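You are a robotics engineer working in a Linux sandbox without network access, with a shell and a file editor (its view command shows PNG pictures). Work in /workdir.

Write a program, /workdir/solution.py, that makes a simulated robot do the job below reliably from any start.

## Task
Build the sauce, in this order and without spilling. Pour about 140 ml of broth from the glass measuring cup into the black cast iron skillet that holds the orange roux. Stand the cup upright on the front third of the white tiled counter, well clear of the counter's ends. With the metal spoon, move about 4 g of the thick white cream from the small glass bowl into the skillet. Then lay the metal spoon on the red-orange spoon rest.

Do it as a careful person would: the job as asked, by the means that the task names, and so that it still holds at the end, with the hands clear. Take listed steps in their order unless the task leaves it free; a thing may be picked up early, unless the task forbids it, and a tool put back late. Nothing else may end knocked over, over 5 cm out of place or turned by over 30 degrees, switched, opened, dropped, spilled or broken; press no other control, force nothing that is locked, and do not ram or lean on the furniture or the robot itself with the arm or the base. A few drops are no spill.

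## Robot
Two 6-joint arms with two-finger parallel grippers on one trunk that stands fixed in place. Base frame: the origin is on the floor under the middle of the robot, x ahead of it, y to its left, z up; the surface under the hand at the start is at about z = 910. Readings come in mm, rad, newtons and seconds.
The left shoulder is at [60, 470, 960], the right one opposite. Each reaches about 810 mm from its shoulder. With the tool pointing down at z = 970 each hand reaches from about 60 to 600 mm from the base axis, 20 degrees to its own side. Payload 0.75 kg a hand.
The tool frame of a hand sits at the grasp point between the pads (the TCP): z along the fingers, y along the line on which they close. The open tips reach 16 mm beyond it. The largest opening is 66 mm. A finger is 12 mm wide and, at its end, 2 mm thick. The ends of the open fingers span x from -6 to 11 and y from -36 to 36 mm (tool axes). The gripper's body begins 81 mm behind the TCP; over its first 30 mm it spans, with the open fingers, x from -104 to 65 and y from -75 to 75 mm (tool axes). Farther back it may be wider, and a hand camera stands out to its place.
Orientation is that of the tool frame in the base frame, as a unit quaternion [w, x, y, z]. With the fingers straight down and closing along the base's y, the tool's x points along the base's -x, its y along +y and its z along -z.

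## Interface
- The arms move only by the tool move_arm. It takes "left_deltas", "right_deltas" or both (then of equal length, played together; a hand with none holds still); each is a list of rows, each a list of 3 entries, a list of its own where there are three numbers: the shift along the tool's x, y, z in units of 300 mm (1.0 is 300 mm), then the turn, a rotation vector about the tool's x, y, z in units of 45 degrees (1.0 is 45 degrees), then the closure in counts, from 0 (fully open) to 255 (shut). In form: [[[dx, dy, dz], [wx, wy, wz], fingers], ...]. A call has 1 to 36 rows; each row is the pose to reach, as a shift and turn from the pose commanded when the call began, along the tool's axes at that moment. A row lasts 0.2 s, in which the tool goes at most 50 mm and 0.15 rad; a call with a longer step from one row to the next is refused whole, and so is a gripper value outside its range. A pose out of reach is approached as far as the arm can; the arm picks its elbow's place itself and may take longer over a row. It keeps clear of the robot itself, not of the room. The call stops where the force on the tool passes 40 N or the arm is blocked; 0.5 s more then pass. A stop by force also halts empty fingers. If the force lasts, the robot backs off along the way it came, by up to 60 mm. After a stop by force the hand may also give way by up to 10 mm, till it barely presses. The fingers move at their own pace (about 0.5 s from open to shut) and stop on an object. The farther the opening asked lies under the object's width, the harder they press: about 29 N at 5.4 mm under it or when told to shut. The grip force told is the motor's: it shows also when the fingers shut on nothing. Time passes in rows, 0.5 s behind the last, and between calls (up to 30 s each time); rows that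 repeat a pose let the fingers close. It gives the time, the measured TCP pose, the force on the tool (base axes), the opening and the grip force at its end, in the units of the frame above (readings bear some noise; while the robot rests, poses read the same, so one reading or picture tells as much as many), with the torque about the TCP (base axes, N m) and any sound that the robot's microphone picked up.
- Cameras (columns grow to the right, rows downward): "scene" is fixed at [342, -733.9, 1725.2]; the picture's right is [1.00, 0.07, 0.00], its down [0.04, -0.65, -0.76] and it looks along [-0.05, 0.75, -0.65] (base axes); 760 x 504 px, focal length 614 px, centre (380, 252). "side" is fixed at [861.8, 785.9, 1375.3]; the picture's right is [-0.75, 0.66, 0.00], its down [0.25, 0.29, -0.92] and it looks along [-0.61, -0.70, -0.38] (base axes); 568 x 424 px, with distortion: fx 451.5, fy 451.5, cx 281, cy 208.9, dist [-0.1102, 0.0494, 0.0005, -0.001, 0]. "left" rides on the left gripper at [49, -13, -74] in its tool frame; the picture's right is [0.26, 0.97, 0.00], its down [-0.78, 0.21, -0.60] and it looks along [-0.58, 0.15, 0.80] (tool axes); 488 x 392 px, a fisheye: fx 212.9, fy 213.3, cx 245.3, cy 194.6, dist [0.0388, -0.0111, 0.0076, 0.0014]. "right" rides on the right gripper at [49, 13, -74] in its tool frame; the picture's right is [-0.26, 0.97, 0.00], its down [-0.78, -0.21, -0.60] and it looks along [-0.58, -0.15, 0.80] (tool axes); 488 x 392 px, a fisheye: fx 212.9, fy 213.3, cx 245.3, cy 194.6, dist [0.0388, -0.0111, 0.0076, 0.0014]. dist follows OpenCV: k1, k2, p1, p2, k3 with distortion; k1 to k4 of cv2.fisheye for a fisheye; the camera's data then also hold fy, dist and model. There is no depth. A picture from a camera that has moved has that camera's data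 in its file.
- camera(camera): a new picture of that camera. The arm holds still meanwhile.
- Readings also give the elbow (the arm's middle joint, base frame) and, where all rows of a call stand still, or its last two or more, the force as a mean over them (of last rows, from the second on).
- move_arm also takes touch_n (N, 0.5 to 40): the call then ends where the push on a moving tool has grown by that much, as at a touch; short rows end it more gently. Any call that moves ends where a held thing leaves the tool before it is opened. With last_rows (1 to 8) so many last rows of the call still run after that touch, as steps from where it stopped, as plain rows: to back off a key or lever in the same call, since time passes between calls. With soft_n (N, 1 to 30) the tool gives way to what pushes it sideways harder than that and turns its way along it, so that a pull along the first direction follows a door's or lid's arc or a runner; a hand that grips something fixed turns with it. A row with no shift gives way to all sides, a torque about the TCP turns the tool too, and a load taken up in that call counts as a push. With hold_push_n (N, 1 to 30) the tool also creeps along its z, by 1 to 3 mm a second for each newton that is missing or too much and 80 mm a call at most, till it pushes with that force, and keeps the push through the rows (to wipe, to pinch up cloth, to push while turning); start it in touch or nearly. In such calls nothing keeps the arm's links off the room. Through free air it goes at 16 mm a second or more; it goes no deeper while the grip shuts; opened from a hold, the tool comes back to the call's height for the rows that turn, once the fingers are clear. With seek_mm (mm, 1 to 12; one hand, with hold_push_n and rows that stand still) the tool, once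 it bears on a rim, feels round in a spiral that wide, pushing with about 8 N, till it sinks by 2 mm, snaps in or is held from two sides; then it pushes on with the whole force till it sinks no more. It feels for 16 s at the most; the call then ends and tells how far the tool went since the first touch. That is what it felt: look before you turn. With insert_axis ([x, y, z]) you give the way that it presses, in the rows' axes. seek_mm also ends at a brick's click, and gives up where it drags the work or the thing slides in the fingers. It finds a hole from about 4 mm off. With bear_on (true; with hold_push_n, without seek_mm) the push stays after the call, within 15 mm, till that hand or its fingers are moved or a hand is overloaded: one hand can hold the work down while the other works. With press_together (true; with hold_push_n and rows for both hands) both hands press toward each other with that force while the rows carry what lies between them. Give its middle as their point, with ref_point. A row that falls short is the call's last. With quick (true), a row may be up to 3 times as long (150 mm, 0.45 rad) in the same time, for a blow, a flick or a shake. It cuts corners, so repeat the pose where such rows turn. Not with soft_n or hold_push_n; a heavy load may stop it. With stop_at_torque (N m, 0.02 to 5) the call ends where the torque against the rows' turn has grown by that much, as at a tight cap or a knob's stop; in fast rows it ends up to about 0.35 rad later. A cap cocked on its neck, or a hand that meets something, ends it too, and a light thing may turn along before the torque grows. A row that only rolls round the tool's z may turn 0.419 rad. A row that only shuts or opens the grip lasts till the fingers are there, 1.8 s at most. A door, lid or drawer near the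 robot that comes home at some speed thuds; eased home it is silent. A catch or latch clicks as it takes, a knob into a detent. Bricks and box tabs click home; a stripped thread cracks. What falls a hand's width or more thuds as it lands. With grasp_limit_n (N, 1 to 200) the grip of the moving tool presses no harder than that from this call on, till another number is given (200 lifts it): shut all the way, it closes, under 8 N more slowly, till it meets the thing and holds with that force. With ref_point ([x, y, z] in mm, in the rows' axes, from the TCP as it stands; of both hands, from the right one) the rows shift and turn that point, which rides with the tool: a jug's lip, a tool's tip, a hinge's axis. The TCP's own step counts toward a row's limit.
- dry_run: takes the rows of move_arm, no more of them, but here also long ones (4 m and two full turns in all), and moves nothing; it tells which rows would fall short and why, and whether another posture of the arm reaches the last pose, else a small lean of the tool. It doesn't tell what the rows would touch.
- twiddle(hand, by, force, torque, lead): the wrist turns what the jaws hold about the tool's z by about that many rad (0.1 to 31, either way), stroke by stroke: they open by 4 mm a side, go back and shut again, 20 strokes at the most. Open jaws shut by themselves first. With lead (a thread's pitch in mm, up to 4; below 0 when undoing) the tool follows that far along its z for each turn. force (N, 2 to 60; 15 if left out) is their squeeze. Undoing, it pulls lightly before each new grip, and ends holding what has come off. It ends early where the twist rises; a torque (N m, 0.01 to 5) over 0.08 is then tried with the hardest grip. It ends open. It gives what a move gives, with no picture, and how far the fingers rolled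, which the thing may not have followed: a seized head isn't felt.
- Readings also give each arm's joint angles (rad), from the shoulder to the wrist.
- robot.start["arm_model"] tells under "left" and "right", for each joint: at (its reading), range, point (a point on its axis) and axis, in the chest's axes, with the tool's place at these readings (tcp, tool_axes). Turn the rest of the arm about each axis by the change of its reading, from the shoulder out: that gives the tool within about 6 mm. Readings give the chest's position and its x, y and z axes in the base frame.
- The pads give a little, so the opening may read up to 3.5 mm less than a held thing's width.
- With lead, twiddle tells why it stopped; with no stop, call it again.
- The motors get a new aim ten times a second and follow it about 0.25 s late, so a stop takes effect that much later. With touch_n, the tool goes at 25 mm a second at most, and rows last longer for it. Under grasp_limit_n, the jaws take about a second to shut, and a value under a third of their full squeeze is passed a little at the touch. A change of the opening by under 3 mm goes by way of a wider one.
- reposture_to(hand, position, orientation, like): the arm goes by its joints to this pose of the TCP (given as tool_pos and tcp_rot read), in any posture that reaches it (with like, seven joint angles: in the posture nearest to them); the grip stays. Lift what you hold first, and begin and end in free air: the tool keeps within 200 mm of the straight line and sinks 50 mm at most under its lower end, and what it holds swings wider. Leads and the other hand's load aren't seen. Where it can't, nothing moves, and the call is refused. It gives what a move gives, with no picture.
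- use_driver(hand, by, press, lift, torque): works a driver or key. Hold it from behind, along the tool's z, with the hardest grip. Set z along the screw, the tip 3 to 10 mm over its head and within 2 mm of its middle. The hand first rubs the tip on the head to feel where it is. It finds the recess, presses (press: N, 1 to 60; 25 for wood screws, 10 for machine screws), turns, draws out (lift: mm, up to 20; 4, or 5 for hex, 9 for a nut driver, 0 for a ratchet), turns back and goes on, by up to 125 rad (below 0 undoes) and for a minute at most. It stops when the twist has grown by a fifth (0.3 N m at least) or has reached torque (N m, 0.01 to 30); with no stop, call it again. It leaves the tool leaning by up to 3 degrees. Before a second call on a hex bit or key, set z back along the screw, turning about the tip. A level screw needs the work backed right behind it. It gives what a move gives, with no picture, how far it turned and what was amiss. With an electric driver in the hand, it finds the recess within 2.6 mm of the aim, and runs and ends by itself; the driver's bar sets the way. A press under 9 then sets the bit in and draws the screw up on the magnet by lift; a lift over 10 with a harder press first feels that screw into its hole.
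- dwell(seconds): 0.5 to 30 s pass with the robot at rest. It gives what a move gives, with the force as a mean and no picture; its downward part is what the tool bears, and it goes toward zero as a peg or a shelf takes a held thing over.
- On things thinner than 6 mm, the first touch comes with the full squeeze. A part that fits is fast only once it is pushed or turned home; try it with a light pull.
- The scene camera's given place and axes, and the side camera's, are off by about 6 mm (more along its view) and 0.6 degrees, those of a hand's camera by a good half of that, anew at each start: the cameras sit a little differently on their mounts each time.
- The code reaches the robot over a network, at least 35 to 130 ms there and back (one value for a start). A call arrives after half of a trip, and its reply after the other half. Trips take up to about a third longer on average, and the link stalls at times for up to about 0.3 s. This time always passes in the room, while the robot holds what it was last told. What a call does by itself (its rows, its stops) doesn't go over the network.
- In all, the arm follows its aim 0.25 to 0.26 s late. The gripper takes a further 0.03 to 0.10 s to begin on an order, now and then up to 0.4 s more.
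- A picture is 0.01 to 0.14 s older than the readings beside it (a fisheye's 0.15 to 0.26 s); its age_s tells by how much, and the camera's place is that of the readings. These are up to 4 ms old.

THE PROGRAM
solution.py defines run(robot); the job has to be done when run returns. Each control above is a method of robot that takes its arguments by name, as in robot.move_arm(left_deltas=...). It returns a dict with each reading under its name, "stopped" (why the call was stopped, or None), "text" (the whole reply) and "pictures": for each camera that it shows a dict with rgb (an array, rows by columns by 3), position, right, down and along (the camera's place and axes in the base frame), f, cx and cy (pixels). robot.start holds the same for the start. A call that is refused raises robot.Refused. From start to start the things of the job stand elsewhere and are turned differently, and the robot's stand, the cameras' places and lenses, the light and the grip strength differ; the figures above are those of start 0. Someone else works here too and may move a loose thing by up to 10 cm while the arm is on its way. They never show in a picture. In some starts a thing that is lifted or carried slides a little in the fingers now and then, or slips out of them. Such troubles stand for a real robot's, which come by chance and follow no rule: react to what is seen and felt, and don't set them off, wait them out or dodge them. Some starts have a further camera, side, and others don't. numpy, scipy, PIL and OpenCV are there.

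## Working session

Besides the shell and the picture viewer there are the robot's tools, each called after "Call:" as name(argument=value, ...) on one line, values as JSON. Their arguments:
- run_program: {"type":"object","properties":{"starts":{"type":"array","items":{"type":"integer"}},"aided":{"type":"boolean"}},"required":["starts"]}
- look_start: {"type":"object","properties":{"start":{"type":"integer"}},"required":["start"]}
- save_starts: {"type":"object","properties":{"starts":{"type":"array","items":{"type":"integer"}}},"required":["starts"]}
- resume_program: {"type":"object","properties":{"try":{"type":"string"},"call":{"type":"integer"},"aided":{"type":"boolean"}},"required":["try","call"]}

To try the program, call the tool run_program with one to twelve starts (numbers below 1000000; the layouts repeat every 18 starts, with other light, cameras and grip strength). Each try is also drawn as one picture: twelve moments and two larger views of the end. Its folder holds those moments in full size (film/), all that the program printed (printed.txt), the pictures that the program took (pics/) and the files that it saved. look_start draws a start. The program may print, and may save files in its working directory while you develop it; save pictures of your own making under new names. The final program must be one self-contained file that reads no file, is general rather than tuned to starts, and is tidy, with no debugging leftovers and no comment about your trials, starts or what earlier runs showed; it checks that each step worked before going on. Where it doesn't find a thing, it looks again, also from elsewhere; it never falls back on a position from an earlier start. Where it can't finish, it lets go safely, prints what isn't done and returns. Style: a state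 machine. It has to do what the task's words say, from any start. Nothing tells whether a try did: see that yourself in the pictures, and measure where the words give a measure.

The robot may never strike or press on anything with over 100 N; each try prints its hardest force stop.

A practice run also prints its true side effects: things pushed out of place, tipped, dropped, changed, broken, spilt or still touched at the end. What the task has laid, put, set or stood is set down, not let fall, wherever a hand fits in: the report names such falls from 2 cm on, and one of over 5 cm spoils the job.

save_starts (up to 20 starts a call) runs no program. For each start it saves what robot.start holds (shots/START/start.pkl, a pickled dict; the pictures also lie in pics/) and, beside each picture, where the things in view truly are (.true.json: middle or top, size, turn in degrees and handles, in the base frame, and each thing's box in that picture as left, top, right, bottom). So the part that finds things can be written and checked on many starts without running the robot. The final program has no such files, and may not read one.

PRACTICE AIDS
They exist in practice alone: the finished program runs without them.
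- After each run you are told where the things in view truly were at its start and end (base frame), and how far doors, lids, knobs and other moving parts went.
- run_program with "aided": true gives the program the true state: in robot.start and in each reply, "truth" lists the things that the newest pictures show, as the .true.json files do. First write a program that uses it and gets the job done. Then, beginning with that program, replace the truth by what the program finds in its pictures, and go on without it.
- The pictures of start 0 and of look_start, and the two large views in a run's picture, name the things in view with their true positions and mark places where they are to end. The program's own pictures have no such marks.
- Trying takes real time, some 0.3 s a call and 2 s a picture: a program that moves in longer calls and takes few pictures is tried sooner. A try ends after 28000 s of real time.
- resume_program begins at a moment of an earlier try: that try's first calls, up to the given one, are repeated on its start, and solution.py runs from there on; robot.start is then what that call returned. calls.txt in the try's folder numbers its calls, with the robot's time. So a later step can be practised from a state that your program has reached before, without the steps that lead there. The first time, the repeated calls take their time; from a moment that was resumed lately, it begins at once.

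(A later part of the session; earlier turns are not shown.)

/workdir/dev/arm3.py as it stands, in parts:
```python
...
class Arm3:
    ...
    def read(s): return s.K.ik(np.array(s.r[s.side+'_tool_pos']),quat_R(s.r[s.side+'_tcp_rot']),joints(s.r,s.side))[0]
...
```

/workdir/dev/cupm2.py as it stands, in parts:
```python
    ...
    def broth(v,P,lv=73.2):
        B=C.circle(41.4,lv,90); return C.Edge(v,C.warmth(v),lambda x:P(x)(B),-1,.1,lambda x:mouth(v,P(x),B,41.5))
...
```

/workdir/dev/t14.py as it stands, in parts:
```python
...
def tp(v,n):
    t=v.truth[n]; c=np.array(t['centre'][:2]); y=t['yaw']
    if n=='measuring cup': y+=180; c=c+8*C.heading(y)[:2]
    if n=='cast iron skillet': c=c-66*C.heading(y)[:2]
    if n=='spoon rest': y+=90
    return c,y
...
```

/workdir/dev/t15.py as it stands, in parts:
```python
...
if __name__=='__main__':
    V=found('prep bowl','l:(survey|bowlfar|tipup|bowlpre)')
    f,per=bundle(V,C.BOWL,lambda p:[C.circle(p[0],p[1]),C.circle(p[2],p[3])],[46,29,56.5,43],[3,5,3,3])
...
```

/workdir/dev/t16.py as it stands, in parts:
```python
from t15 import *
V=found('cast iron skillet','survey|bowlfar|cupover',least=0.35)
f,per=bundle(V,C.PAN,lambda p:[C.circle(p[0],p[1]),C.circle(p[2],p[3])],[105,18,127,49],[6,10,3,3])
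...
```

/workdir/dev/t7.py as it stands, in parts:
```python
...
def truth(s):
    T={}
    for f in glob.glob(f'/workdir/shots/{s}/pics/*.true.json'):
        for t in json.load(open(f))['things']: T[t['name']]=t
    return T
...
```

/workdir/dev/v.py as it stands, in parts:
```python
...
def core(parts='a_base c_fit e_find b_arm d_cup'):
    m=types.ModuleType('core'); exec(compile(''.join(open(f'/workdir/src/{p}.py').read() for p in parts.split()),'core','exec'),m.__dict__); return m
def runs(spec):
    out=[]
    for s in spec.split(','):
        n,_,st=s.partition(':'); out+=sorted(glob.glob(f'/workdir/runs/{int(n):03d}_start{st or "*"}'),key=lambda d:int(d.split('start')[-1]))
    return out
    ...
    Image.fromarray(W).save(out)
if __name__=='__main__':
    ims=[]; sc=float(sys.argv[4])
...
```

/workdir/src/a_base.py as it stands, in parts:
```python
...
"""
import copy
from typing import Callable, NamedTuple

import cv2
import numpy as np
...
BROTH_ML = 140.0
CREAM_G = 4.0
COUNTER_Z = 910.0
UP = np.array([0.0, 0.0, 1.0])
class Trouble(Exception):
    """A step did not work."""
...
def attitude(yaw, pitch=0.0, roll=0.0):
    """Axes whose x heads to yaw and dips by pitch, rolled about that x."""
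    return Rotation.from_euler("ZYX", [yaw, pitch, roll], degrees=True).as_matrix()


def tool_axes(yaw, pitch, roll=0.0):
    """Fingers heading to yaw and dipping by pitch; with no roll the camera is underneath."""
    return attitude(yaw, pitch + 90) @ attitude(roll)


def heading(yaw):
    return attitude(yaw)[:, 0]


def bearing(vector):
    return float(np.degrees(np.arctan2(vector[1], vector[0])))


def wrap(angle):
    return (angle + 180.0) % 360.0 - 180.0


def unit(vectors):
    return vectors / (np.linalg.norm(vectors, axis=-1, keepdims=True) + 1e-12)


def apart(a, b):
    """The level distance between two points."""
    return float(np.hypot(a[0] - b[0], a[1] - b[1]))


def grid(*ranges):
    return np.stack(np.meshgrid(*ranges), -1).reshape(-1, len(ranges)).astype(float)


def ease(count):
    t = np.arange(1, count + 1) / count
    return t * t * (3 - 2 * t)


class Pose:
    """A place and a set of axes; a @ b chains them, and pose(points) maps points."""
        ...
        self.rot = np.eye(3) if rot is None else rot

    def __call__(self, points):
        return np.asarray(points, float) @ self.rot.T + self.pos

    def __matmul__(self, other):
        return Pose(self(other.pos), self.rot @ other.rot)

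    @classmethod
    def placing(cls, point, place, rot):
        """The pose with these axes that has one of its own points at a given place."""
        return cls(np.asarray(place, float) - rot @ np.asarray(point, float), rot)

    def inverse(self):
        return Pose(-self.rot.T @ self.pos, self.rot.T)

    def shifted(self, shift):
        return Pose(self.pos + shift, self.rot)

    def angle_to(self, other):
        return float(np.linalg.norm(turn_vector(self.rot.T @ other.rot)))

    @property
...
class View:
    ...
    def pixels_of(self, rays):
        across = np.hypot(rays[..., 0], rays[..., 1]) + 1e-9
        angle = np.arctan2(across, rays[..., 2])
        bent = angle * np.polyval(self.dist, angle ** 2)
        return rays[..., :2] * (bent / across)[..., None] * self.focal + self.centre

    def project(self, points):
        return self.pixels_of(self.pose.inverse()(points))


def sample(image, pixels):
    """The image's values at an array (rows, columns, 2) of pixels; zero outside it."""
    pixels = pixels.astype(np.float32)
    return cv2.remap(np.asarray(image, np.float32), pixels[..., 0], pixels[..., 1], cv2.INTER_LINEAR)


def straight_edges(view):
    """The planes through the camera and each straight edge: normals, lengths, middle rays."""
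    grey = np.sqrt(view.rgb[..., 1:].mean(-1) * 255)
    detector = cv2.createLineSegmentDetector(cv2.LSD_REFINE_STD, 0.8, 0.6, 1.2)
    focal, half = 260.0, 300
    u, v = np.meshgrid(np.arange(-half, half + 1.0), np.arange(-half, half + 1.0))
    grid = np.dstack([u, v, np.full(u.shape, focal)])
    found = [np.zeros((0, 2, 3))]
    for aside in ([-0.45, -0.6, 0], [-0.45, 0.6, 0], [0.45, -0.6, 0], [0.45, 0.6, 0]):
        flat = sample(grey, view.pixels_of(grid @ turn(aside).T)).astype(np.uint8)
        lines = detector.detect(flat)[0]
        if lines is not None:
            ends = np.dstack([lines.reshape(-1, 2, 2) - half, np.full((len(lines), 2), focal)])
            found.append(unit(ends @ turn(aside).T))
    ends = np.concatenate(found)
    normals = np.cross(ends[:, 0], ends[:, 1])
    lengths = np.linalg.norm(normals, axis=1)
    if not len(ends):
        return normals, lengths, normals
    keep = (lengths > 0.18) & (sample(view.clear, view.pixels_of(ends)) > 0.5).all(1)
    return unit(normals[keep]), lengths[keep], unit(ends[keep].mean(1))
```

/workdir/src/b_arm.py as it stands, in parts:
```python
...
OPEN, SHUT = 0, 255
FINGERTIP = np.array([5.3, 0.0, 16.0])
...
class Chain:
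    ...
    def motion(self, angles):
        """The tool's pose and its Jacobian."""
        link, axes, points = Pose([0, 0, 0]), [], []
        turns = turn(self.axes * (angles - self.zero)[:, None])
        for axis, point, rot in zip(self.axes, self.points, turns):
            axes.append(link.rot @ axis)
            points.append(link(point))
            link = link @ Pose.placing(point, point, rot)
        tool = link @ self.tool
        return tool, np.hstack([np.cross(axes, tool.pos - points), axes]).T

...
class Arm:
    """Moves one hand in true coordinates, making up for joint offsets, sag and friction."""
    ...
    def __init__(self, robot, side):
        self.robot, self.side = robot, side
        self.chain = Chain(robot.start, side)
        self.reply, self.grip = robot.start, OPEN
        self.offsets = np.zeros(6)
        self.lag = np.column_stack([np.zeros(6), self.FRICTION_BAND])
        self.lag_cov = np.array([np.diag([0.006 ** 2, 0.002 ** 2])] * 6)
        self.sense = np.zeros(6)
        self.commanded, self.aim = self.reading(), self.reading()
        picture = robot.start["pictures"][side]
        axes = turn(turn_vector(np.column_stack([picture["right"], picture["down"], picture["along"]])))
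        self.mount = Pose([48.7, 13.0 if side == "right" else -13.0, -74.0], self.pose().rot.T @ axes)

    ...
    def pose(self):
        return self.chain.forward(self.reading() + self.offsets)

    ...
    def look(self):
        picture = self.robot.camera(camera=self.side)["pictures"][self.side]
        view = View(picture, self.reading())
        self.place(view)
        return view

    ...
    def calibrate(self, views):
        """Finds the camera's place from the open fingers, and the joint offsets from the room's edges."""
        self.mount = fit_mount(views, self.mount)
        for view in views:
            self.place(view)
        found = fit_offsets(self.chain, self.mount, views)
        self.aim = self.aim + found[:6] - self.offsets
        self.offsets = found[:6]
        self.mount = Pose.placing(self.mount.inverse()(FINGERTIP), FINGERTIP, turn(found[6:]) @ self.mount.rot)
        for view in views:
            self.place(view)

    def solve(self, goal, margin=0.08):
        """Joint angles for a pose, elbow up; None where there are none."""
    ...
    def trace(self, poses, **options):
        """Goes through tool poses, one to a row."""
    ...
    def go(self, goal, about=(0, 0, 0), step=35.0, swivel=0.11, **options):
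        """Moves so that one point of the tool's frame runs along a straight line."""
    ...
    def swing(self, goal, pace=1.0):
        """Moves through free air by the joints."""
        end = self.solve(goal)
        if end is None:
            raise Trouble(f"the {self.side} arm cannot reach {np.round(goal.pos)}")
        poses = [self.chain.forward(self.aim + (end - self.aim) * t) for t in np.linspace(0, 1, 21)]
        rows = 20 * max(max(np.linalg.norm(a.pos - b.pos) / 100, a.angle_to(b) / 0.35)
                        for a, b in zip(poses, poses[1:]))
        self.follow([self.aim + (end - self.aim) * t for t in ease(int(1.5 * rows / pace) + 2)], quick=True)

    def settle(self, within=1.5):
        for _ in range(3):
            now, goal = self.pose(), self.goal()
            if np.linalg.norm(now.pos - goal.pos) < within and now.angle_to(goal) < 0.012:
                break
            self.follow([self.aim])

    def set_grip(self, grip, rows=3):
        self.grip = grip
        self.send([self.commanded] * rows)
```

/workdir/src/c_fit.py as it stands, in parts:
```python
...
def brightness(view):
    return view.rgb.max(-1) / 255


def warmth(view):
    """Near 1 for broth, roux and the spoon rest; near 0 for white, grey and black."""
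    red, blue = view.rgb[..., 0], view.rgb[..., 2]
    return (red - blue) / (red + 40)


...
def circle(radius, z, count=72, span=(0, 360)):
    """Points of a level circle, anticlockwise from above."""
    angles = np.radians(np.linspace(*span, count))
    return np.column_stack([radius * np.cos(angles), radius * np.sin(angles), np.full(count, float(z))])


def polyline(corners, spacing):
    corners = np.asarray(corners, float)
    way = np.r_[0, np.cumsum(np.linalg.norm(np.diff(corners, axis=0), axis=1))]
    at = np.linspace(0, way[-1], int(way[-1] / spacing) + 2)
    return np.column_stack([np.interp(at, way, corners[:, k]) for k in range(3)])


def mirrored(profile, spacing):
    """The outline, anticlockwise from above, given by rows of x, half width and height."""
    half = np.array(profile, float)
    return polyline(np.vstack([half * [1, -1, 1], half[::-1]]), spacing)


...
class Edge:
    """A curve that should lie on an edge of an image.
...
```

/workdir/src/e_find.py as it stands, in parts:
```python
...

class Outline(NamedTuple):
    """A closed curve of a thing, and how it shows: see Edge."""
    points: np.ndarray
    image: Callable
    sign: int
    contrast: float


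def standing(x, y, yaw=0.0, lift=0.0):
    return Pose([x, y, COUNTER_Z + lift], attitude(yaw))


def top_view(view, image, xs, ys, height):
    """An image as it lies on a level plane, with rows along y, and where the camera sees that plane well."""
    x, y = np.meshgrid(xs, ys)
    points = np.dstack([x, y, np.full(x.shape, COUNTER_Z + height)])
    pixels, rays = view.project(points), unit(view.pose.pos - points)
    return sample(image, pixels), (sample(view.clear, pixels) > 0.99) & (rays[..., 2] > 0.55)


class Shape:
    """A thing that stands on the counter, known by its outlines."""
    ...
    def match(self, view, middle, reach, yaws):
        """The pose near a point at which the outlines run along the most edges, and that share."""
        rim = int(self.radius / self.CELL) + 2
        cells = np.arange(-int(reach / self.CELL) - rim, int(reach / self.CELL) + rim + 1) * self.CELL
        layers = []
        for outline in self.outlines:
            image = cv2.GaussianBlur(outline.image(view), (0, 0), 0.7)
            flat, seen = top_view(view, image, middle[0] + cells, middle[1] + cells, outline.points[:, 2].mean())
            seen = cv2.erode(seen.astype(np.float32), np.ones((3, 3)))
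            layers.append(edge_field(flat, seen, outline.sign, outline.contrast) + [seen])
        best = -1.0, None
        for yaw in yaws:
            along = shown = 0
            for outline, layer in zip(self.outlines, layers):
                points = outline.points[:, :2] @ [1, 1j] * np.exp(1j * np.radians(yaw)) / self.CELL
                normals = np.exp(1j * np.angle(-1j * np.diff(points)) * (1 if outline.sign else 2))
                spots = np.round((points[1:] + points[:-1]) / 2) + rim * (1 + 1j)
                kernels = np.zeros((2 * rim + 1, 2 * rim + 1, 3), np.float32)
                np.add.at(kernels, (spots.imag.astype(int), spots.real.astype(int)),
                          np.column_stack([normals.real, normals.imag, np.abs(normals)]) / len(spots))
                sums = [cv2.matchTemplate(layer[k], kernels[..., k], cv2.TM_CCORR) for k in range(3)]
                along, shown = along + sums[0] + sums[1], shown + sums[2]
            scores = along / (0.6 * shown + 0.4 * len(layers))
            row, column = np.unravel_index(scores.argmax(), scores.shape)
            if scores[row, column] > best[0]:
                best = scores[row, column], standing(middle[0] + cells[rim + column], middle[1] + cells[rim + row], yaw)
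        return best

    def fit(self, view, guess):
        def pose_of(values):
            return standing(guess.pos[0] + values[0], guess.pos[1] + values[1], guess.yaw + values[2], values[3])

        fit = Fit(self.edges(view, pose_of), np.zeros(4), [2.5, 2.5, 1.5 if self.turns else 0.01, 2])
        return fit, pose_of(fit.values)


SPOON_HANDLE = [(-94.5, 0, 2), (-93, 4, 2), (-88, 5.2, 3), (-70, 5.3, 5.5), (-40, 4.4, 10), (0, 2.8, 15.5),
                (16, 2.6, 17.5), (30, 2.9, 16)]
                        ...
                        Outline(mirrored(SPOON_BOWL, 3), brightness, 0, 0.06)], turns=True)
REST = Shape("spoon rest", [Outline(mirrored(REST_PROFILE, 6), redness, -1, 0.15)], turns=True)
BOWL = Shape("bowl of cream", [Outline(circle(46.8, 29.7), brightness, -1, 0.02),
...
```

```bash
cd /workdir; python - <<'E'
p='src/a_base.py'; s=open(p).read()
s=s.replace('''    def inverse(self):
        return Pose(-self.rot.T''','''    @classmethod
    def about(cls, point, rot, shift=(0, 0, 0)):
        """A turn about a point, and then a shift."""
        return cls.placing(point, np.add(point, shift), rot)

    def inverse(self):
        return Pose(-self.rot.T''')
s=s.replace('''        return self.pixels_of(self.pose.inverse()(points))
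''','''        return self.pixels_of(self.pose.inverse()(points))

    def without(self, *bodies):
        """This view with what lies behind some bodies left out; each is the hull of its points."""
        mask = np.zeros(self.lit.shape, np.uint8)
        for points in bodies:
            cv2.fillConvexPoly(mask, cv2.convexHull(np.round(self.project(points)).astype(np.int32)), 1)
        view = copy.copy(self)
        view.clear = self.clear & (cv2.dilate(mask, np.ones((9, 9), np.uint8)) == 0)
        return view
''')
a=s.index("def grid("); b=s.index("def ease(")
s=s.replace("    grid = np.dstack([u, v, np.full(u.shape, focal)])","    rays = np.dstack([u, v, np.full(u.shape, focal)])").replace("view.pixels_of(grid @","view.pixels_of(rays @")
open(p,'w').write(s)

p='src/e_find.py'; s=open(p).read()
a=s.index("    def fit(self, view, guess):"); b=s.index("SPOON_HANDLE = ")
s=s[:a]+'''    def fit(self, view, guess, enough=0.6):
        """How sure it is that the thing stands near a guess, if that much of it is in view, and its pose."""
        def pose_of(values):
            return Pose(guess.pos + values[:3], attitude(guess.yaw + values[3]))

        fit = Fit(self.edges(view, pose_of), np.zeros(4), [2.5, 2.5, 2, 1.5 if self.turns else 0.01])
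        sureness = np.prod(fit.support) ** (1 / len(fit.support)) * min(1, np.mean(fit.seen) / enough)
        return Sighting(float(sureness), pose_of(fit.values))

    def sight(self, view, guess=None, enough=0.6):
        """The thing as one view shows it: near the guess if it is still there, else anywhere."""
        near = Sighting(0.0, None) if guess is None else self.fit(view, guess, enough)
        if near.sureness > 0.7:
            return near
        found = self.fit(view, self.match(view, view.pose.pos, 260, range(0, 360, 4) if self.turns else [0]))
        return found if found.sureness > 1.2 * near.sureness else near


def bare_counter(views, xs, ys):
    """Where any of the views shows plain white counter, with rows along y."""
    bare = np.zeros((len(ys), len(xs)), bool)
    for view in views:
        light, seen = top_view(view, cv2.medianBlur(brightness(view), 5), xs, ys, 0)
        if seen.any():
            warm = top_view(view, cv2.medianBlur(warmth(view), 5), xs, ys, 0)[0]
            bare |= seen & (light > 0.6 * np.percentile(light[seen], 85)) & (warm < 0.3)
    return bare


def place_for_cup(views, cup):
    """The free spot nearest to the cup that is in the counter's front third and far from its ends."""
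    cell = 4.0
    xs, ys = np.arange(100, 600, cell), cup.pos[1] + np.arange(-400, 400, cell)
    x, y = np.meshgrid(xs, ys)
    bare = bare_counter(views, xs, ys) | (np.hypot(x - cup.pos[0], y - cup.pos[1]) < 85)
    share = bare.mean(0)
    edge = int(np.argmax(share[4:] - share[:-4])) + 2
    middle = min(edge + int(CUP_SETBACK / cell), len(xs) - 1)
    room = cv2.distanceTransform(bare.astype(np.uint8), cv2.DIST_L2, 5)[:, middle] * cell
    run = np.flatnonzero(bare[:, edge + 5:middle].mean(1) > 0.7)
    fits = (room > 70) & (ys > ys[run.min(initial=len(ys) - 1)] + 170) & (ys < ys[run.max(initial=0)] - 170)
    if not fits.any():
        raise Trouble("no free spot is seen on the front of the counter")
    return np.array([xs[middle], min(ys[fits], key=lambda at: abs(at - cup.pos[1])), COUNTER_Z])


'''+s[b:]
s=s.replace('''def standing(x, y, yaw=0.0, lift=0.0):
    return Pose([x, y, COUNTER_Z + lift], attitude(yaw))
''','''class Sighting(NamedTuple):
    sureness: float
    pose: Pose


def standing(place, yaw=0.0):
    return Pose([place[0], place[1], COUNTER_Z], attitude(yaw))
''')
s=s.replace('''                best = scores[row, column], standing(middle[0] + cells[rim + column], middle[1] + cells[rim + row], yaw)
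        return best
''','''                best = scores[row, column], standing(middle[:2] + cells[[rim + column, rim + row]], yaw)
        return best[1]
''').replace("run along the most edges, and that share.","run along the most edges.")
s=s.replace('''class Outline(NamedTuple):''','''SURE = 0.5
CUP_SETBACK = 125.0


class Outline(NamedTuple):''')
a=s.index("SPOON_HANDLE = "); shapes=s[a:]; s=s[:a].rstrip()+'\n'
open(p,'w').write(s)
E
cat > src/d_cup.py <<'E'


# ---------------------------------------------------------------- the skillet, the cup and its broth
# The cup's frame stands on the middle of its foot, with x toward the spout. The fingers pinch the
# handle's bar, and the cup's wall leans on their tips.

PAN = Shape("skillet", [Outline(circle(105.5, 16), glow, -1, 0.08), Outline(circle(127, 51), brightness, 1, 0.08)])

CUP_RIM = (47.8, 96.8)
CUP_BEAD = (46.5, 92.5, 2.3)
CUP_LIP = np.array([56.0, 0.0, 96.0])
CUP_BAR = np.array([-66.0, 0.0, 65.0])
CUP_TAPER = 0.108
CUP_BODY = np.vstack([circle(52, 97, 24), circle(40, 0, 24), CUP_LIP])
CUP_SPOUT = [(41.4, 23.9, 96.8), (46.5, 17, 96.8), (53, 9.3, 96.5), (57, 4, 96), (58, 0, 96)]
CUP_HANDLE = [(-52, 6, 82), (-69, 6, 76), (-72, 3, 72), (-72, 0, 72)]
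CUP_GRASP = Pose.placing(FINGERTIP, [-45.8, 0, 34], tool_axes(0, 57, 180))
CUP_FROM_ABOVE = Shape("measuring cup", [
    Outline(circle(*CUP_RIM, 60, (30, 330)), brightness, 1, 0.08),
    Outline(mirrored(CUP_SPOUT, 3), brightness, 1, 0.08),
    Outline(mirrored(CUP_HANDLE, 3)[::-1], brightness, 1, 0.05)], turns=True)


def cup_radius(level):
    return 33.5 + CUP_TAPER * level


def cup_volume(level):
    return np.pi * (cup_radius(level) ** 3 - cup_radius(8) ** 3) / (3000 * CUP_TAPER)


def cup_level(volume):
    return ((volume * 3000 * CUP_TAPER / np.pi + cup_radius(8) ** 3) ** (1 / 3) - cup_radius(0)) / CUP_TAPER


def held_volume(tilt):
    """What the cup can hold when it is tipped toward its spout."""
    slope = np.tan(np.radians(tilt))
    swell = (1 - (CUP_TAPER * slope) ** 2) ** -0.5
    level = CUP_LIP[2] - CUP_LIP[0] * slope
    return cup_volume(level + cup_radius(level) * (swell - 1) / CUP_TAPER)


def tilt_holding(volume):
    tilts = np.linspace(65, 0, 131)
    return float(np.interp(volume, held_volume(tilts), tilts))


def cup_shape(level):
    return Shape("measuring cup", [Outline(circle(cup_radius(level), level), yellowness, -1, 0.15),
                                   Outline(circle(*CUP_RIM), brightness, 1, 0.08)])


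def broth_edge(view, state):
    """The edge of the broth, as far as it is seen through the cup's mouth.

    state(values) gives the cup's pose, the level, and the two slopes of the sloshing surface.
    """
    def ring(values):
        cup, level, slosh = state(values)
        spokes, up = circle(1, 0, 90), np.r_[slosh, 1] @ cup.rot
        drop = spokes @ up / up[2]
        radius = cup_radius(level) / (1 + CUP_TAPER * drop)
        return cup(spokes * radius[:, None] + np.outer(level - radius * drop, UP))

    def shown(values):
        back = state(values)[0].inverse()
        points, eye = back(ring(values)), back(view.pose.pos)
        mouth = points + (eye - points) * ((CUP_RIM[1] - points[:, 2]) / (eye[2] - points[:, 2]))[:, None]
        return np.linalg.norm(mouth[:, :2], axis=1) < 43

    return Edge(view, warmth(view), ring, -1, 0.1, shown)


def bead_edge(view, state):
    """The inner outline of the rim's near side, which is dark against the broth."""
    middle = circle(*CUP_BEAD[:2], 50, (115, 245))
    along = np.cross(UP, middle)

    def outline(values):
        cup = state(values)[0]
        return cup(middle + CUP_BEAD[2] * unit(np.cross(cup.inverse()(view.pose.pos) - middle, along)))

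    return Edge(view, brightness(view), outline, -1, 0.1)


def measure_standing_cup(view, guess, level):
    """The cup's pose and the broth's level, from a view straight above it."""
    def state(values):
        return guess.shifted(values[:3]), values[3], [0, 0]

    rim = Edge(view, brightness(view), lambda values: state(values)[0](circle(*CUP_RIM)), 1, 0.08)
    fit = Fit([rim, broth_edge(view, state)], [0, 0, 0, level], [3, 3, 2, 8])
    if min(fit.support) < SURE or min(fit.seen) < 0.6:
        raise Trouble("the cup does not stand under the camera")
    middle = state(fit.values)[0].pos
    sighting = CUP_FROM_ABOVE.fit(view, CUP_FROM_ABOVE.match(view, middle, 0, range(0, 360, 3)))
    if sighting.sureness < 0.3:
        raise Trouble("the cup's spout and handle are not seen")
    return Pose(middle, sighting.pose.rot), float(fit.values[3])


def measure_held_cup(view, hold, level, level_spread, spread):
    """The cup's pose in the hand and the broth's level, and how well the view bears them out."""
    def held(values):
        return hold @ Pose.about(CUP_BAR, attitude(*values[3:6]), values[:3])

    def state(values):
        return view.tool @ held(values), values[6], values[7:]

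    fit = Fit([broth_edge(view, state), bead_edge(view, state)], [0, 0, 0, 0, 0, 0, level, 0, 0],
              [*spread, level_spread, 0.02, 0.02])
    return held(fit.values), float(fit.values[6]), float(np.sqrt(np.prod(fit.support)))
E
cat > src/f_spoon.py <<'E'


# ---------------------------------------------------------------- the spoon, its rest and the cream
# The spoon's frame lies on the counter under its middle, with x toward the tip; the rest's x points to its head.

SPOON_HANDLE = [(30, 2.9, 16), (16, 2.6, 17.5), (0, 2.8, 15.5), (-40, 4.4, 10), (-70, 5.3, 5.5), (-88, 5.2, 3),
                (-93, 4, 2), (-94.5, 0, 2)]
SPOON_HEAD = [(x, half, 14.5) for x, half in [
    (33.5, 0), (35.4, 6.9), (40.2, 12.9), (46, 16.4), (53, 18.9), (60, 19.8), (68, 19.2), (76, 17.1), (84, 13.5),
    (90, 9.3), (93.5, 4.7), (94.5, 0)]]
REST_RIM = [(x, half, 12) for x, half in [
    (-115, 0), (-113, 9), (-107, 17), (-98, 21.5), (-90, 22), (-40, 23), (-15, 24), (0, 27), (15, 33), (30, 40.5),
    (45, 46), (65, 49), (82, 46.5), (97, 38), (108, 25), (114, 10), (115, 0)]]
SPOON_TIP = np.array([94.5, 0.0, 14.5])
SPOON_DISH = np.array([62.0, 0.0, 4.0])
SPOON_PINCH = np.array([6.0, 0.0, 16.0])
SPOON_GRASP = Pose.placing(FINGERTIP, [6, 0, 7.5], tool_axes(180, 115))
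CREAM_Z = 29.7

SPOON = Shape("spoon", [Outline(mirrored(SPOON_HANDLE, 5), brightness, 0, 0.06),
                        Outline(mirrored(SPOON_HEAD, 3), brightness, 0, 0.06)], turns=True)
REST = Shape("spoon rest", [Outline(mirrored(REST_RIM, 6), redness, -1, 0.15)], turns=True)
BOWL = Shape("bowl of cream", [Outline(circle(46.8, CREAM_Z), brightness, -1, 0.02),
                               Outline(circle(56.8, 43.2), brightness, 1, 0.03)])


def measure_held_spoon(view, hold, spread):
    """The spoon's pose in the hand, and how well the view bears it out."""
    def held(values):
        return hold @ Pose.about(SPOON_PINCH, attitude(*values[3:]), values[:3])

    curves = [mirrored(SPOON_HEAD, 2), polyline(SPOON_HANDLE[:2], 2), polyline(SPOON_HANDLE[:2], 2) * [1, -1, 1]]
    edges = [Edge(view, brightness(view), lambda values, curve=curve: (view.tool @ held(values))(curve), 0, 0.05)
             for curve in curves]
    fit = Fit(edges, np.zeros(6), spread)
    return held(fit.values), fit.support[0] * min(1, fit.seen[0] / 0.5)


def cream_on_spoon(view, hold):
    """The mass of the drop of cream in the spoon's head, from the size of its outline."""
    spoon = view.tool @ hold

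    def outline(values):
        x, y, width, stretch = values
        return spoon(circle(width, 0, 48) * [stretch, 1, 1] + [x, y, 11])

    edge = Edge(view, brightness(view), outline, -1, 0.06)
    fits = [Fit([edge], [66, 0, width, 1.15], [4, 1.5, 1.5, 0.12], tries=2) for width in (7, 9.5, 12, 14.5)]
    fit = max(fits, key=lambda each: each.support[0])
    if fit.support[0] < 0.6:
        return 0.0
    return 3.0 * (fit.values[2] / 11.0) ** 4.5
E
cat > src/g_job.py <<'E'


# ---------------------------------------------------------------- the job

SURVEY = [((370, 420, 1150), -10, 86, 0), ((350, 260, 1150), 20, 45, 50), ((350, 140, 1150), -30, 84, -20),
          ((350, 130, 1150), -100, 48, -120), ((400, 290, 1150), -30, 42, -160), ((360, 330, 1150), -20, 90, -100)]
SURVEY_SHIFTS = [(0, 0, 0), (-40, 70, 10), (30, -40, 20)]
CUP_SLIDE = ([0.6, 0.3, 0.6, 1.5, 1.5, 0.3], [3, 1, 8, 4, 6, 1])
SPOON_SLIDE = ([1.2, 0.5, 0.8, 0.7, 1.5, 2], [5, 1, 2, 1.5, 8, 4])
TRIES = 4


class Job:
    """The state machine: each state does one step, checks it, and returns the next state."""

    def __init__(self, robot):
        self.robot = robot
        self.right, self.left = Arm(robot, "right"), Arm(robot, "left")
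        self.surveys = {"right": 0, "left": 0}
        self.cup = self.pan = self.spoon = self.bowl = self.rest = self.cup_place = None
        self.cup_hold = self.spoon_hold = None
        self.level, self.first_level, self.lip_error = 70.0, None, 0.0
        self.dip_depth, self.load, self.cream = 12.0, 0.0, 0.0
        self.undone = ["the broth is not poured", "the cup is not stood at the front of the counter",
                       "the cream is not in the skillet", "the spoon is not on its rest"]

    def run(self):
        state, failures = self.find_cup, Counter()
        while state is not None:
            try:
                state = state()
            except (Trouble, self.robot.Refused) as trouble:
                print(f"{state.__name__}: {trouble}")
                failures[state.__name__] += 1
                resume = self.let_go()
                state = resume if failures[state.__name__] < TRIES else None
        print("Not done: " + "; ".join(self.undone) + "." if self.undone else "The sauce is built.")

    def let_go(self):
        """Puts down what a hand holds, clears the hand, and tells from which state the job can go on."""
        with_cup = len(self.undone) > 2
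        arm = self.right if with_cup else self.left
        for step in (self.put_cup_down if with_cup else self.put_spoon_back, lambda: self.rise(arm)):
            try:
                step()
            except (Trouble, self.robot.Refused) as trouble:
                print(f"while letting go: {trouble}")
        return self.find_cup if with_cup else self.find_spoon

    # ------------------------------------------------------------ looking and moving

    def park(self, arm):
        arm.swing(Pose([280, arm.chain.shoulder[1], 1160], tool_axes(0, 90)))

    def rise(self, arm):
        arm.go(arm.goal() @ Pose([0, 0, -60]))
        arm.grip = OPEN
        arm.go(arm.goal().shifted(max(0, 1130 - arm.goal().pos[2]) * UP))

    def survey(self, arm):
        """Views of the counter on the arm's side, from other places each time; the first ones calibrate it."""
        side = np.sign(arm.chain.shoulder[1])
        shift = SURVEY_SHIFTS[self.surveys[arm.side] % len(SURVEY_SHIFTS)]
        self.surveys[arm.side] += 1
        self.park(self.left if arm is self.right else self.right)
        views = []
        for place, yaw, pitch, roll in SURVEY:
            arm.swing(Pose(np.add(place, shift) * [1, side, 1], tool_axes(side * yaw, pitch, side * roll)))
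            views.append(arm.look())
        if not arm.calibrated:
            arm.calibrate(views)
        return views

    @staticmethod
    def find(shape, views, guess=None, enough=0.6):
        best = max((shape.sight(view, guess, enough) for view in views), key=lambda sighting: sighting.sureness)
        if best.sureness < SURE:
            raise Trouble(f"the {shape.name} is not seen")
        return best.pose

    @staticmethod
    def within_wrist_range(arm, poses_at):
        """The least turn away from the ideal heading at which the wrist reaches all of some poses on one side."""
        for swerve in sorted(range(-16, 17), key=abs):
            solutions = [arm.solve(pose, 0.06) for pose in poses_at(swerve)]
            if all(angles is not None for angles in solutions) and np.ptp([q[5] for q in solutions]) < 2:
                return swerve
        raise Trouble(f"it is out of the {arm.side} arm's reach")

    # ------------------------------------------------------------ the broth

    def poured(self):
        return cup_volume(self.first_level) - cup_volume(self.level)

    def broth_missing(self):
        return self.poured() < BROTH_ML - 10

    def find_cup(self):
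        views = self.survey(self.right)
        self.pan = self.find(PAN, views)
        self.cup = self.find(cup_shape(self.level), views)
        if self.cup_place is None:
            self.cup_place = place_for_cup(views, self.cup)
        return self.check_cup

    def check_cup(self):
        """Looks straight down on the standing cup, to see what is left to do with it."""
        arm = self.right
        for _ in range(3):
            side = 1 if arm.aim[5] > 0 else -1
            yaw = bearing(self.cup.pos - arm.chain.shoulder) + 20 * side
            arm.swing(Pose.placing(arm.mount.pos, self.cup.pos + 255 * UP, tool_axes(yaw, 72, 180)), 0.7)
            view = arm.look()
            self.cup = self.find(cup_shape(self.level), [view], self.cup)
            if apart(self.cup.pos, view.pose.pos) < 25:
                break
        self.cup, self.level = measure_standing_cup(view, self.cup, self.level)
        self.first_level = self.first_level or self.level
        if self.poured() < BROTH_ML - 18 or apart(self.cup.pos, self.cup_place) > 50:
            return self.take_cup
        print(f"{self.poured():.0f} ml of broth are poured, and the cup stands upright.")
        self.undone = self.undone[-2:]
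        return self.find_spoon

    def take_cup(self):
        arm, shape = self.right, cup_shape(self.level)

        def grasp(swerve, back=0.0):
            return self.cup @ Pose.about(CUP_BAR, attitude(swerve)) @ CUP_GRASP @ Pose([0, 0, -back])

        swerve = self.within_wrist_range(arm, lambda turned: [grasp(turned), grasp(turned, 100)])
        clear = grasp(swerve, 100) @ Pose([-10, 0, 0])
        if arm.solve(clear)[5] * arm.aim[5] < 0:
            arm.swing(clear.shifted(110 * UP))
        for goal, grip in ((clear, OPEN), (grasp(swerve, 50), 110)):
            arm.grip = grip
            arm.go(goal)
            arm.settle(3)
            seen = shape.sight(arm.look(), self.cup, 0.4)
            if seen.sureness < 0.35:
                raise Trouble("the cup is not seen in front of the hand")
            moved, self.cup = apart(seen.pose.pos, self.cup.pos), Pose(seen.pose.pos, self.cup.rot)
            if moved > 10:
                self.rise(arm)
                return self.check_cup
        arm.go(grasp(swerve).shifted(3 * heading(self.cup.yaw)), step=12, learn=False)
        arm.set_grip(SHUT, 5)
        hold = Pose.about(CUP_BAR, attitude(swerve)) @ CUP_GRASP
        hold, _, support = measure_held_cup(arm.look(), hold.inverse(), self.level, 0.2, [2, 1, 2, 3, 0.4, 0.3])
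        if not 2.5 < arm.width() < 6.5 or support < 0.4:
            arm.set_grip(110)
            raise Trouble("the cup's handle is not properly in the fingers")
        self.cup_hold, self.cup = hold, arm.pose() @ hold
        self.carry_cup(self.cup.pos + 25 * UP, self.cup.yaw, step=10)
        self.watch_cup()
        self.carry_cup(self.cup.pos + 80 * UP, self.cup.yaw, step=20)
        return self.pour if self.broth_missing() else self.stand_cup

    def carry_cup(self, place, yaw, **options):
        self.right.go(Pose(place, attitude(yaw)) @ self.cup_hold.inverse(), **options)

    def watch_cup(self, level_spread=0.3):
        """Looks at the held cup, and takes note of how far it has slid and of the broth's level."""
        view = self.right.look()
        for spread in CUP_SLIDE:
            hold, level, support = measure_held_cup(view, self.cup_hold, self.level, level_spread, spread)
            if support > 0.55:
                break
        if self.right.width() < 1.5:
            self.cup_hold = None
            self.right.set_grip(110)
            raise Trouble("the cup has slipped out of the fingers")
        if support < 0.3:
            raise Trouble("the cup is not seen in the hand")
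        self.cup_hold = hold
        return view, level

    def cup_heading(self, place):
        return bearing(place - self.right.chain.shoulder) + np.copysign(15, self.right.aim[5])

    def pouring(self, tilt):
        """The tool's pose with the cup's lip over the skillet's middle and its foot clear of the rim."""
        yaw, angle = self.cup_heading(self.pan.pos), np.radians(tilt)
        lip = self.pan.pos - 15 * heading(yaw) + (80 + 96 * np.cos(angle) - 19 * np.sin(angle)) * UP
        return Pose.placing(CUP_LIP, lip, attitude(yaw, tilt)) @ self.cup_hold.inverse()

    def tip_cup(self, tilt, rate, hold=1):
        """Tips the cup to a tilt, at about so many degrees a second."""
        start = (self.right.goal() @ self.cup_hold).pitch
        rows = int(abs(tilt - start) / rate * 5) + 2
        self.right.trace([self.pouring(start + (tilt - start) * t) for t in ease(rows)], hold=hold)

    def pour(self):
        arm = self.right
        arm.go(self.pouring(0), step=25)
        view, _ = self.watch_cup()
        seen = PAN.fit(view.without((view.tool @ self.cup_hold)(CUP_BODY)), self.pan, 0.1)
        print('pan', seen.sureness, seen.pose.pos - self.pan.pos)
        for short in (25, 0, 0):
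            left = cup_volume(self.first_level) - BROTH_ML + short
            self.tip_cup(tilt_holding(cup_volume(self.level)) + self.lip_error - 4, 12)
            self.watch_cup()
            self.tip_cup(tilt_holding(left) + self.lip_error, 5, hold=8)
            reached = (arm.pose() @ self.cup_hold).pitch
            self.level = cup_level(held_volume(reached - self.lip_error))
            _, level = self.watch_cup(4)
            print('tilted', reached, (arm.pose() @ self.cup_hold).pitch, self.level, level)
            self.tip_cup(0, 14, hold=6)
            _, self.level = self.watch_cup(5)
            self.lip_error = float(np.clip(reached - tilt_holding(cup_volume(self.level)), -6, 6))
            print('upright', self.level, self.poured(), self.lip_error)
            if not self.broth_missing():
                return self.stand_cup
        raise Trouble("too little broth comes out of the cup")

    def stand_cup(self):
        self.cup = standing(self.cup_place)
        self.put_cup_down()
        return self.check_cup

    def put_cup_down(self):
        """Sets the held cup upright at the place of self.cup, and takes the hand off it."""
        arm = self.right
        if self.cup_hold is None:
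            return
        if (arm.goal() @ self.cup_hold).pitch > 12:
            self.tip_cup(0, 14)
        place, yaw = self.cup.pos, self.cup_heading(self.cup.pos)
        self.carry_cup(place + 80 * UP, yaw, step=25)
        self.carry_cup(place + 30 * UP, yaw, step=20)
        with suppress(Trouble):
            self.watch_cup()
        if self.cup_hold is not None:
            self.carry_cup(place + 12 * UP, yaw, step=12)
            with suppress(Trouble):
                self.carry_cup(place - 5 * UP, yaw, step=6, learn=False)
            self.cup, self.cup_hold = standing(place, yaw), None
        arm.set_grip(110)
        arm.go(arm.goal() @ Pose([0, 0, -100]), step=25)
        arm.grip = OPEN
        arm.go(arm.goal().shifted(50 * UP))

    # ------------------------------------------------------------ the cream

    def cream_missing(self):
        return self.cream < 0.7 * CREAM_G

    def find_spoon(self):
        views = self.survey(self.left)
        self.spoon, self.rest = self.find(SPOON, views), self.find(REST, views)
        if self.cream_missing():
            self.bowl = self.find(BOWL, views)
        return self.take_spoon

    def at_spoon(self, spoon, height, grasp=SPOON_GRASP):
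        """The tool's pose for a spoon that lies so, or above it, turned as little as the wrist needs."""
        def poses_at(swerve):
            tool = spoon @ Pose.about(SPOON_PINCH, attitude(swerve)) @ grasp
            return [tool, tool.shifted(130 * UP)]

        return poses_at(self.within_wrist_range(self.left, poses_at))[0].shifted(height * UP)

    def move_left(self, goal, **options):
        """Goes straight where the wrist's range allows it, and else round by the joints, high up."""
        arm = self.left
        end = arm.solve(goal, 0.03)
        if end is None or abs(end[5] - arm.aim[5]) > 0.8 or arm.goal().angle_to(goal) > 0.8:
            top = COUNTER_Z + 160
            arm.go(arm.goal().shifted(max(0, top - arm.goal().pos[2]) * UP))
            arm.swing(goal.shifted(max(0, top - goal.pos[2]) * UP), 0.7)
        arm.go(goal, **options)

    def take_spoon(self):
        arm, heights = self.left, [130, 45, 16]
        for _ in range(10):
            arm.grip = OPEN if len(heights) == 3 else 130
            self.move_left(self.at_spoon(self.spoon, heights[0]))
            arm.settle(4 if len(heights) > 1 else 1.5)
            before, self.spoon = self.spoon, self.find(SPOON, [arm.look()], self.spoon)
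            if apart(before.pos, self.spoon.pos) > 20 or before.angle_to(self.spoon) > 0.2:
                arm.go(arm.goal().shifted((130 - heights[0]) * UP))
                heights = [130, 45, 16]
            elif len(heights) > 1:
                heights.pop(0)
            else:
                break
        else:
            raise Trouble("the spoon does not stay where it was seen")
        arm.go(self.at_spoon(self.spoon, 0), step=8)
        arm.settle(1.2)
        arm.set_grip(SHUT, 4)
        self.spoon_hold = SPOON_GRASP.inverse()
        away = np.zeros(3)
        if self.bowl is not None and apart(self.spoon(SPOON_DISH), self.bowl.pos) < 100:
            away = 25 * unit((self.spoon(SPOON_DISH) - self.bowl.pos) * [1, 1, 0])
        arm.go(arm.goal().shifted(18 * UP + away), step=12)
        self.watch_spoon()
        arm.go(arm.goal().shifted(100 * UP))
        return self.scoop if self.cream_missing() else self.lay_spoon

    def watch_spoon(self):
        """Looks at the held spoon and notes how far it has slid; gives the view, and the view without the spoon."""
        view = self.left.look()
        if self.left.width() < 0.8:
            self.spoon_hold = None
            raise Trouble("the spoon is not in the fingers")
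        for spread in SPOON_SLIDE:
            hold, support = measure_held_spoon(view, self.spoon_hold, spread)
            if support > 0.65:
                break
        print('spoon', support, self.left.width(), (SPOON_GRASP @ hold)(SPOON_TIP), (SPOON_GRASP @ hold).pitch)
        if support < 0.35 or self.left.width() < 2.8:
            raise Trouble("the spoon has turned in the fingers")
        self.spoon_hold = hold
        return view, view.without(*[(view.tool @ hold)(outline.points) for outline in SPOON.outlines])

    def spooning(self, point, place, tilt=0.0, roll=0.0, toward=None):
        """The tool's pose with a point of the spoon at a place; the spoon points away from the shoulder."""
        yaw = self.spoon_heading(place if toward is None else toward)
        return Pose.placing(point, place, attitude(yaw, tilt, roll)) @ self.spoon_hold.inverse()

    def spoon_heading(self, place):
        return bearing(place - self.left.chain.shoulder) + 22

    def in_bowl(self, ahead, height, tilt):
        """The tool's pose with the spoon's tip so far beyond the bowl's middle and so high over the cream."""
        middle = self.bowl.pos
        tip = middle + ahead * heading(self.spoon_heading(middle)) + (CREAM_Z + height) * UP
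        return self.spooning(SPOON_TIP, tip, tilt, toward=middle)

    def dip(self, depth):
        """Dips the spoon and brings it out briskly, as the cream slides off a slow one."""
        arm = self.left
        arm.go(self.in_bowl(17, 16, 30), about=self.spoon_hold(SPOON_TIP))
        _, around = self.watch_spoon()
        seen = BOWL.fit(around, self.bowl, 0.25)
        print('bowl', seen.sureness, seen.pose.pos - self.bowl.pos)
        if seen.sureness < 0.35:
            arm.go(self.in_bowl(17, 110, 0), about=self.spoon_hold(SPOON_TIP))
            return
        self.bowl = seen.pose
        arm.go(self.in_bowl(17, 16, 30))
        arm.settle(1.0)
        arm.trace([self.in_bowl(17 + 3 * t, 16 - (16 + depth) * t, 30) for t in np.linspace(0, 1, 7)[1:]],
                  hold=2, learn=False)
        print('dip', depth, (arm.pose() @ self.spoon_hold)(SPOON_TIP)[2] - self.bowl.pos[2] - CREAM_Z)
        arm.trace([self.in_bowl(26, 27 - depth, 14)] + [self.in_bowl(28, height, -5) for height in (40, 62, 84, 104)],
                  hold=0, learn=False, quick=True)
        arm.go(self.in_bowl(28, 114, -14), about=self.spoon_hold(SPOON_TIP), hold=5)

    def scoop(self):
        wanted = CREAM_G - self.cream
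        self.move_left(self.in_bowl(28, 114, -14))
        for attempt in range(4):
            view, around = self.watch_spoon()
            before, self.bowl = self.bowl, self.find(BOWL, [around], self.bowl, 0.4)
            self.load = cream_on_spoon(view, self.spoon_hold)
            print('load', self.load)
            if attempt == 3 or attempt and abs(self.load - wanted) < 0.9:
                return self.drop_cream
            if attempt:
                self.dip_depth += float(np.clip(0.6 * (wanted - self.load), -2, 2))
            if apart(before.pos, self.bowl.pos) > 20:
                self.left.go(self.in_bowl(28, 114, -14))
            self.dip(self.dip_depth)
        raise Trouble("the spoon does not take up the right amount of cream")

    def over_pan(self, tilt, roll):
        place = self.pan.pos - 42 * unit((self.pan.pos - self.left.chain.shoulder) * [1, 1, 0]) + 115 * UP
        return self.spooning(SPOON_DISH, place, tilt, roll)

    def drop_cream(self):
        arm = self.left
        arm.go(self.over_pan(-8, 0), about=self.spoon_hold(SPOON_DISH))
        view, around = self.watch_spoon()
        self.pan = self.find(PAN, [around], self.pan, 0.3)
        self.load = cream_on_spoon(view, self.spoon_hold)
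        print('load', self.load)
        for _ in range(3):
            arm.go(self.over_pan(5, 90), about=self.spoon_hold(SPOON_DISH), swivel=0.13, hold=16)
            arm.go(self.over_pan(-5, 0), about=self.spoon_hold(SPOON_DISH), swivel=0.13)
            view, _ = self.watch_spoon()
            if cream_on_spoon(view, self.spoon_hold) < 0.5:
                break
        else:
            raise Trouble("the cream does not leave the spoon")
        self.cream += max(self.load, 3)
        if self.cream_missing():
            return self.scoop
        print(f"{self.cream:.1f} g of cream are in the skillet.")
        self.undone = self.undone[-1:]
        return self.lay_spoon

    def lay_spoon(self):
        arm, heights = self.left, [130, 45]
        for _ in range(8):
            self.move_left(self.at_spoon(self.rest, heights[0], self.spoon_hold.inverse()))
            _, around = self.watch_spoon()
            before, self.rest = self.rest, self.find(REST, [around], self.rest, 0.3)
            if apart(before.pos, self.rest.pos) > 25 or before.angle_to(self.rest) > 0.2:
                arm.go(arm.goal().shifted((130 - heights[0]) * UP))
                heights = [130, 45]
            elif len(heights) > 1:
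                heights.pop(0)
            else:
                break
        else:
            raise Trouble("the spoon rest does not stay where it was seen")
        self.spoon = self.rest.shifted(4 * UP)
        self.put_spoon_back()
        return self.check_spoon

    def put_spoon_back(self):
        """Lays the held spoon at the pose of self.spoon, and takes the hand off it."""
        arm = self.left
        if self.spoon_hold is None:
            return
        grasp = self.spoon_hold.inverse()
        if apart(arm.goal().pos, self.spoon.pos) > 50:
            self.move_left(self.at_spoon(self.spoon, 130, grasp))
        arm.go(self.at_spoon(self.spoon, 15, grasp), step=25)
        with suppress(Trouble):
            arm.go(self.at_spoon(self.spoon, 1, grasp), step=8, learn=False)
        self.spoon_hold = None
        arm.set_grip(185)
        arm.go(arm.goal().shifted(30 * UP), step=15)
        arm.grip = OPEN
        arm.go(arm.goal().shifted(120 * UP))

    def check_spoon(self):
        view = self.left.look()
        self.rest, self.spoon = self.find(REST, [view], self.rest), self.find(SPOON, [view], self.spoon)
        lying = self.rest.inverse() @ self.spoon
        if np.hypot(*lying.pos[:2]) > 25 or abs(lying.yaw) > 15:
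            raise Trouble("the spoon does not lie on its rest")
        self.undone = []
        with suppress(Trouble):
            self.park(self.left)


def run(robot):
    Job(robot).run()
E
python - <<'E'
p='/workdir/src/a_base.py'; s=open(p).read()
s=s.replace("import copy\n","import copy\nfrom collections import Counter\nfrom contextlib import suppress\n"); open(p,'w').write(s)
p='/workdir/src/b_arm.py'; s=open(p).read()
s=s.replace("self.offsets = np.zeros(6)\n","self.offsets, self.calibrated = np.zeros(6), False\n").replace("        self.offsets = found[:6]\n","        self.offsets, self.calibrated = found[:6], True\n")
s=s.replace("link = link @ Pose.placing(point, point, rot)","link = link @ Pose.about(point, rot)")
s=s.replace("        end = self.solve(goal)\n","        end = self.solve(goal, 0.03)\n")
open(p,'w').write(s)
E
cd dev; sed -i "s/def core(parts='[a-z_ ]*')/def core(parts='a_base c_fit e_find b_arm d_cup f_spoon g_job')/" v.py
cat > t19.py <<'E'
from v import *
C=core()
def tp(v,n):
    t=v.truth[n]; c=np.array(t['centre'][:2]); y=t['yaw']
    if n=='measuring cup': y+=180; c=c+8*C.heading(y)[:2]
    if n=='cast iron skillet': c=c-66*C.heading(y)[:2]
    if n=='spoon rest': y+=90
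    return C.standing(c,y)
def pr(t,s,v,n): 
    g=tp(v,n); print(f"   {t:12s} {v.name:14s} {s.sureness:.2f}",np.round(s.pose.pos-g.pos,1),round(C.wrap(s.pose.yaw-g.yaw),1))
if __name__=='__main__':
  for d in runs('23'):
    V={v.e['i']:v for v in views(C,d)}; R=[V[i] for i in range(5)]; L=[V[i] for i in range(5,10)]
    for sh,n,W in((C.PAN,'cast iron skillet',R),(C.cup_shape(70),'measuring cup',R),(C.REST,'spoon rest',L),(C.BOWL,'prep bowl',L),(C.SPOON,'spoon',L)):
        S=[sh.sight(v) for v in W]; print(n,[f"{s.sureness:.2f}{'' if C.apart(s.pose.pos,tp(W[-1],n).pos)<25 else '!'}" for s in S])
    cup=C.Job.find(C.cup_shape(70),R); pan=C.Job.find(C.PAN,R); print('place',C.place_for_cup(R,cup),cup.pos)
    pr('top',s:=C.cup_shape(70).sight(V[10],cup),V[10],'measuring cup')
    cup,lev=C.measure_standing_cup(V[10],s.pose,70); print('   level',lev,cup.yaw)
    for i in(11,12): pr('pre',s:=C.cup_shape(lev).sight(V[i],cup,.4),V[i],'measuring cup'); cup=s.pose
    sw=6 if d.endswith('t2') else 0
    hold=(C.Pose.about(C.CUP_BAR,C.attitude(sw))@C.CUP_GRASP).inverse()
    hold,l,sup=C.measure_held_cup(V[13],hold,lev,.2,[2,1,2,3,.4,.3])
    f=lambda v,h:((C.CUP_GRASP@h).pos.round(1),round((C.CUP_GRASP@h).yaw,1),round((C.CUP_GRASP@h).pitch,1),round((v.tool@h).pitch,1),v.truth['measuring cup']['tilt'])
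    print('   hold',*f(V[13],hold),round(sup,2))
    for i in(14,15,16,17):
        hold,l,sup=C.measure_held_cup(V[i],hold,lev,5,C.CUP_SLIDE[0]); print('   hold',V[i].name,*f(V[i],hold),round(l,1),round(sup,2))
        if i in(15,16):
            w=V[i].without((V[i].tool@hold)(C.CUP_BODY)); pr('pan',C.PAN.fit(w,pan,.1),V[i],'cast iron skillet'); print('      moved',[round(C.PAN.fit(w,pan.shifted(50*C.heading(a)),.1).sureness,2) for a in(0,90,180,270)])
    hold=C.Pose.placing([3,0,16],[-12,0,4],C.tool_axes(180,115)).inverse()
    for i in(22,23,24,25,26,27):
        for sp in C.SPOON_SLIDE:
            h,sup=C.measure_held_spoon(V[i],hold,sp)
            if sup>.65: break
        hold=h; w=V[i].without(*[(V[i].tool@h)(o.points) for o in C.SPOON.outlines]); q=V[i].tool@h
        print('   spoon',V[i].name,round(sup,2),(C.SPOON_GRASP@h)(C.SPOON_TIP),round(q.pitch,1),V[i].truth['spoon']['tilt'],'load',round(C.cream_on_spoon(V[i],h),1))
        if i in(23,25): pr('bowl',s:=C.BOWL.sight(w,None,.4),V[i],'prep bowl')
        if i==24: pr('bowl',C.BOWL.fit(w,s.pose,.25),V[i],'prep bowl')
        if i>25: pr('rest',s:=C.REST.sight(w,None if i==26 else s.pose,.3),V[i],'spoon rest')
    pr('rest',C.REST.sight(V[28],s.pose),V[28],'spoon rest'); pr('spoon',C.SPOON.sight(V[28],s.pose.shifted(4*C.UP)),V[28],'spoon')
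E
time python t19.py
```

```text
cast iron skillet ['0.12!', '0.75', '0.51', '0.86', '0.06!']
measuring cup ['0.23', '0.77', '0.54', '0.79', '0.56']
spoon rest ['0.92', '0.13!', '0.70', '0.76', '0.91']
prep bowl ['0.39', '0.95', '0.62', '0.95', '0.62']Traceback (most recent call last):
  File "/workdir/dev/t19.py", line 15, in <module>
    S=[sh.sight(v) for v in W]; print(n,[f"{s.sureness:.2f}{'' if C.apart(s.pose.pos,tp(W[-1],n).pos)<25 else '!'}" for s in S])
                                                                          ^^^^^^^^^^
AttributeError: 'NoneType' object has no attribute 'pos'

real	0m9.280s
user	0m11.604s
sys	0m0.470s
```

```bash
cd /workdir; sed -i 's/return found if found.sureness > 1.2 \* near.sureness else near/return found if found.sureness >= 1.2 * near.sureness else near/' src/e_find.py; cd dev; time python t19.py
```

```text
cast iron skillet ['0.12!', '0.75', '0.51', '0.86', '0.06!']
measuring cup ['0.23', '0.77', '0.54', '0.79', '0.56']
spoon rest ['0.92', '0.13!', '0.70', '0.76', '0.91']
prep bowl ['0.39', '0.95', '0.62', '0.95', '0.62']
spoon ['0.89', '0.93', '0.89', '0.00', '0.81']
place [ 332.   -267.82  910.  ] [ 367.68 -195.82  912.12]
   top          0/10 cuptop    0.90 [-4.9  7.9  1.2] -45.0Traceback (most recent call last):
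  File "/workdir/dev/t19.py", line 18, in <module>
    cup,lev=C.measure_standing_cup(V[10],s.pose,70); print('   level',lev,cup.yaw)
            ~~~~~~~~~~~~~~~~~~~~~~^^^^^^^^^^^^^^^^^
  File "core", line 809, in measure_standing_cup
core.Trouble: the cup's spout and handle are not seen

real	0m11.451s
user	0m15.466s
sys	0m0.566s
```

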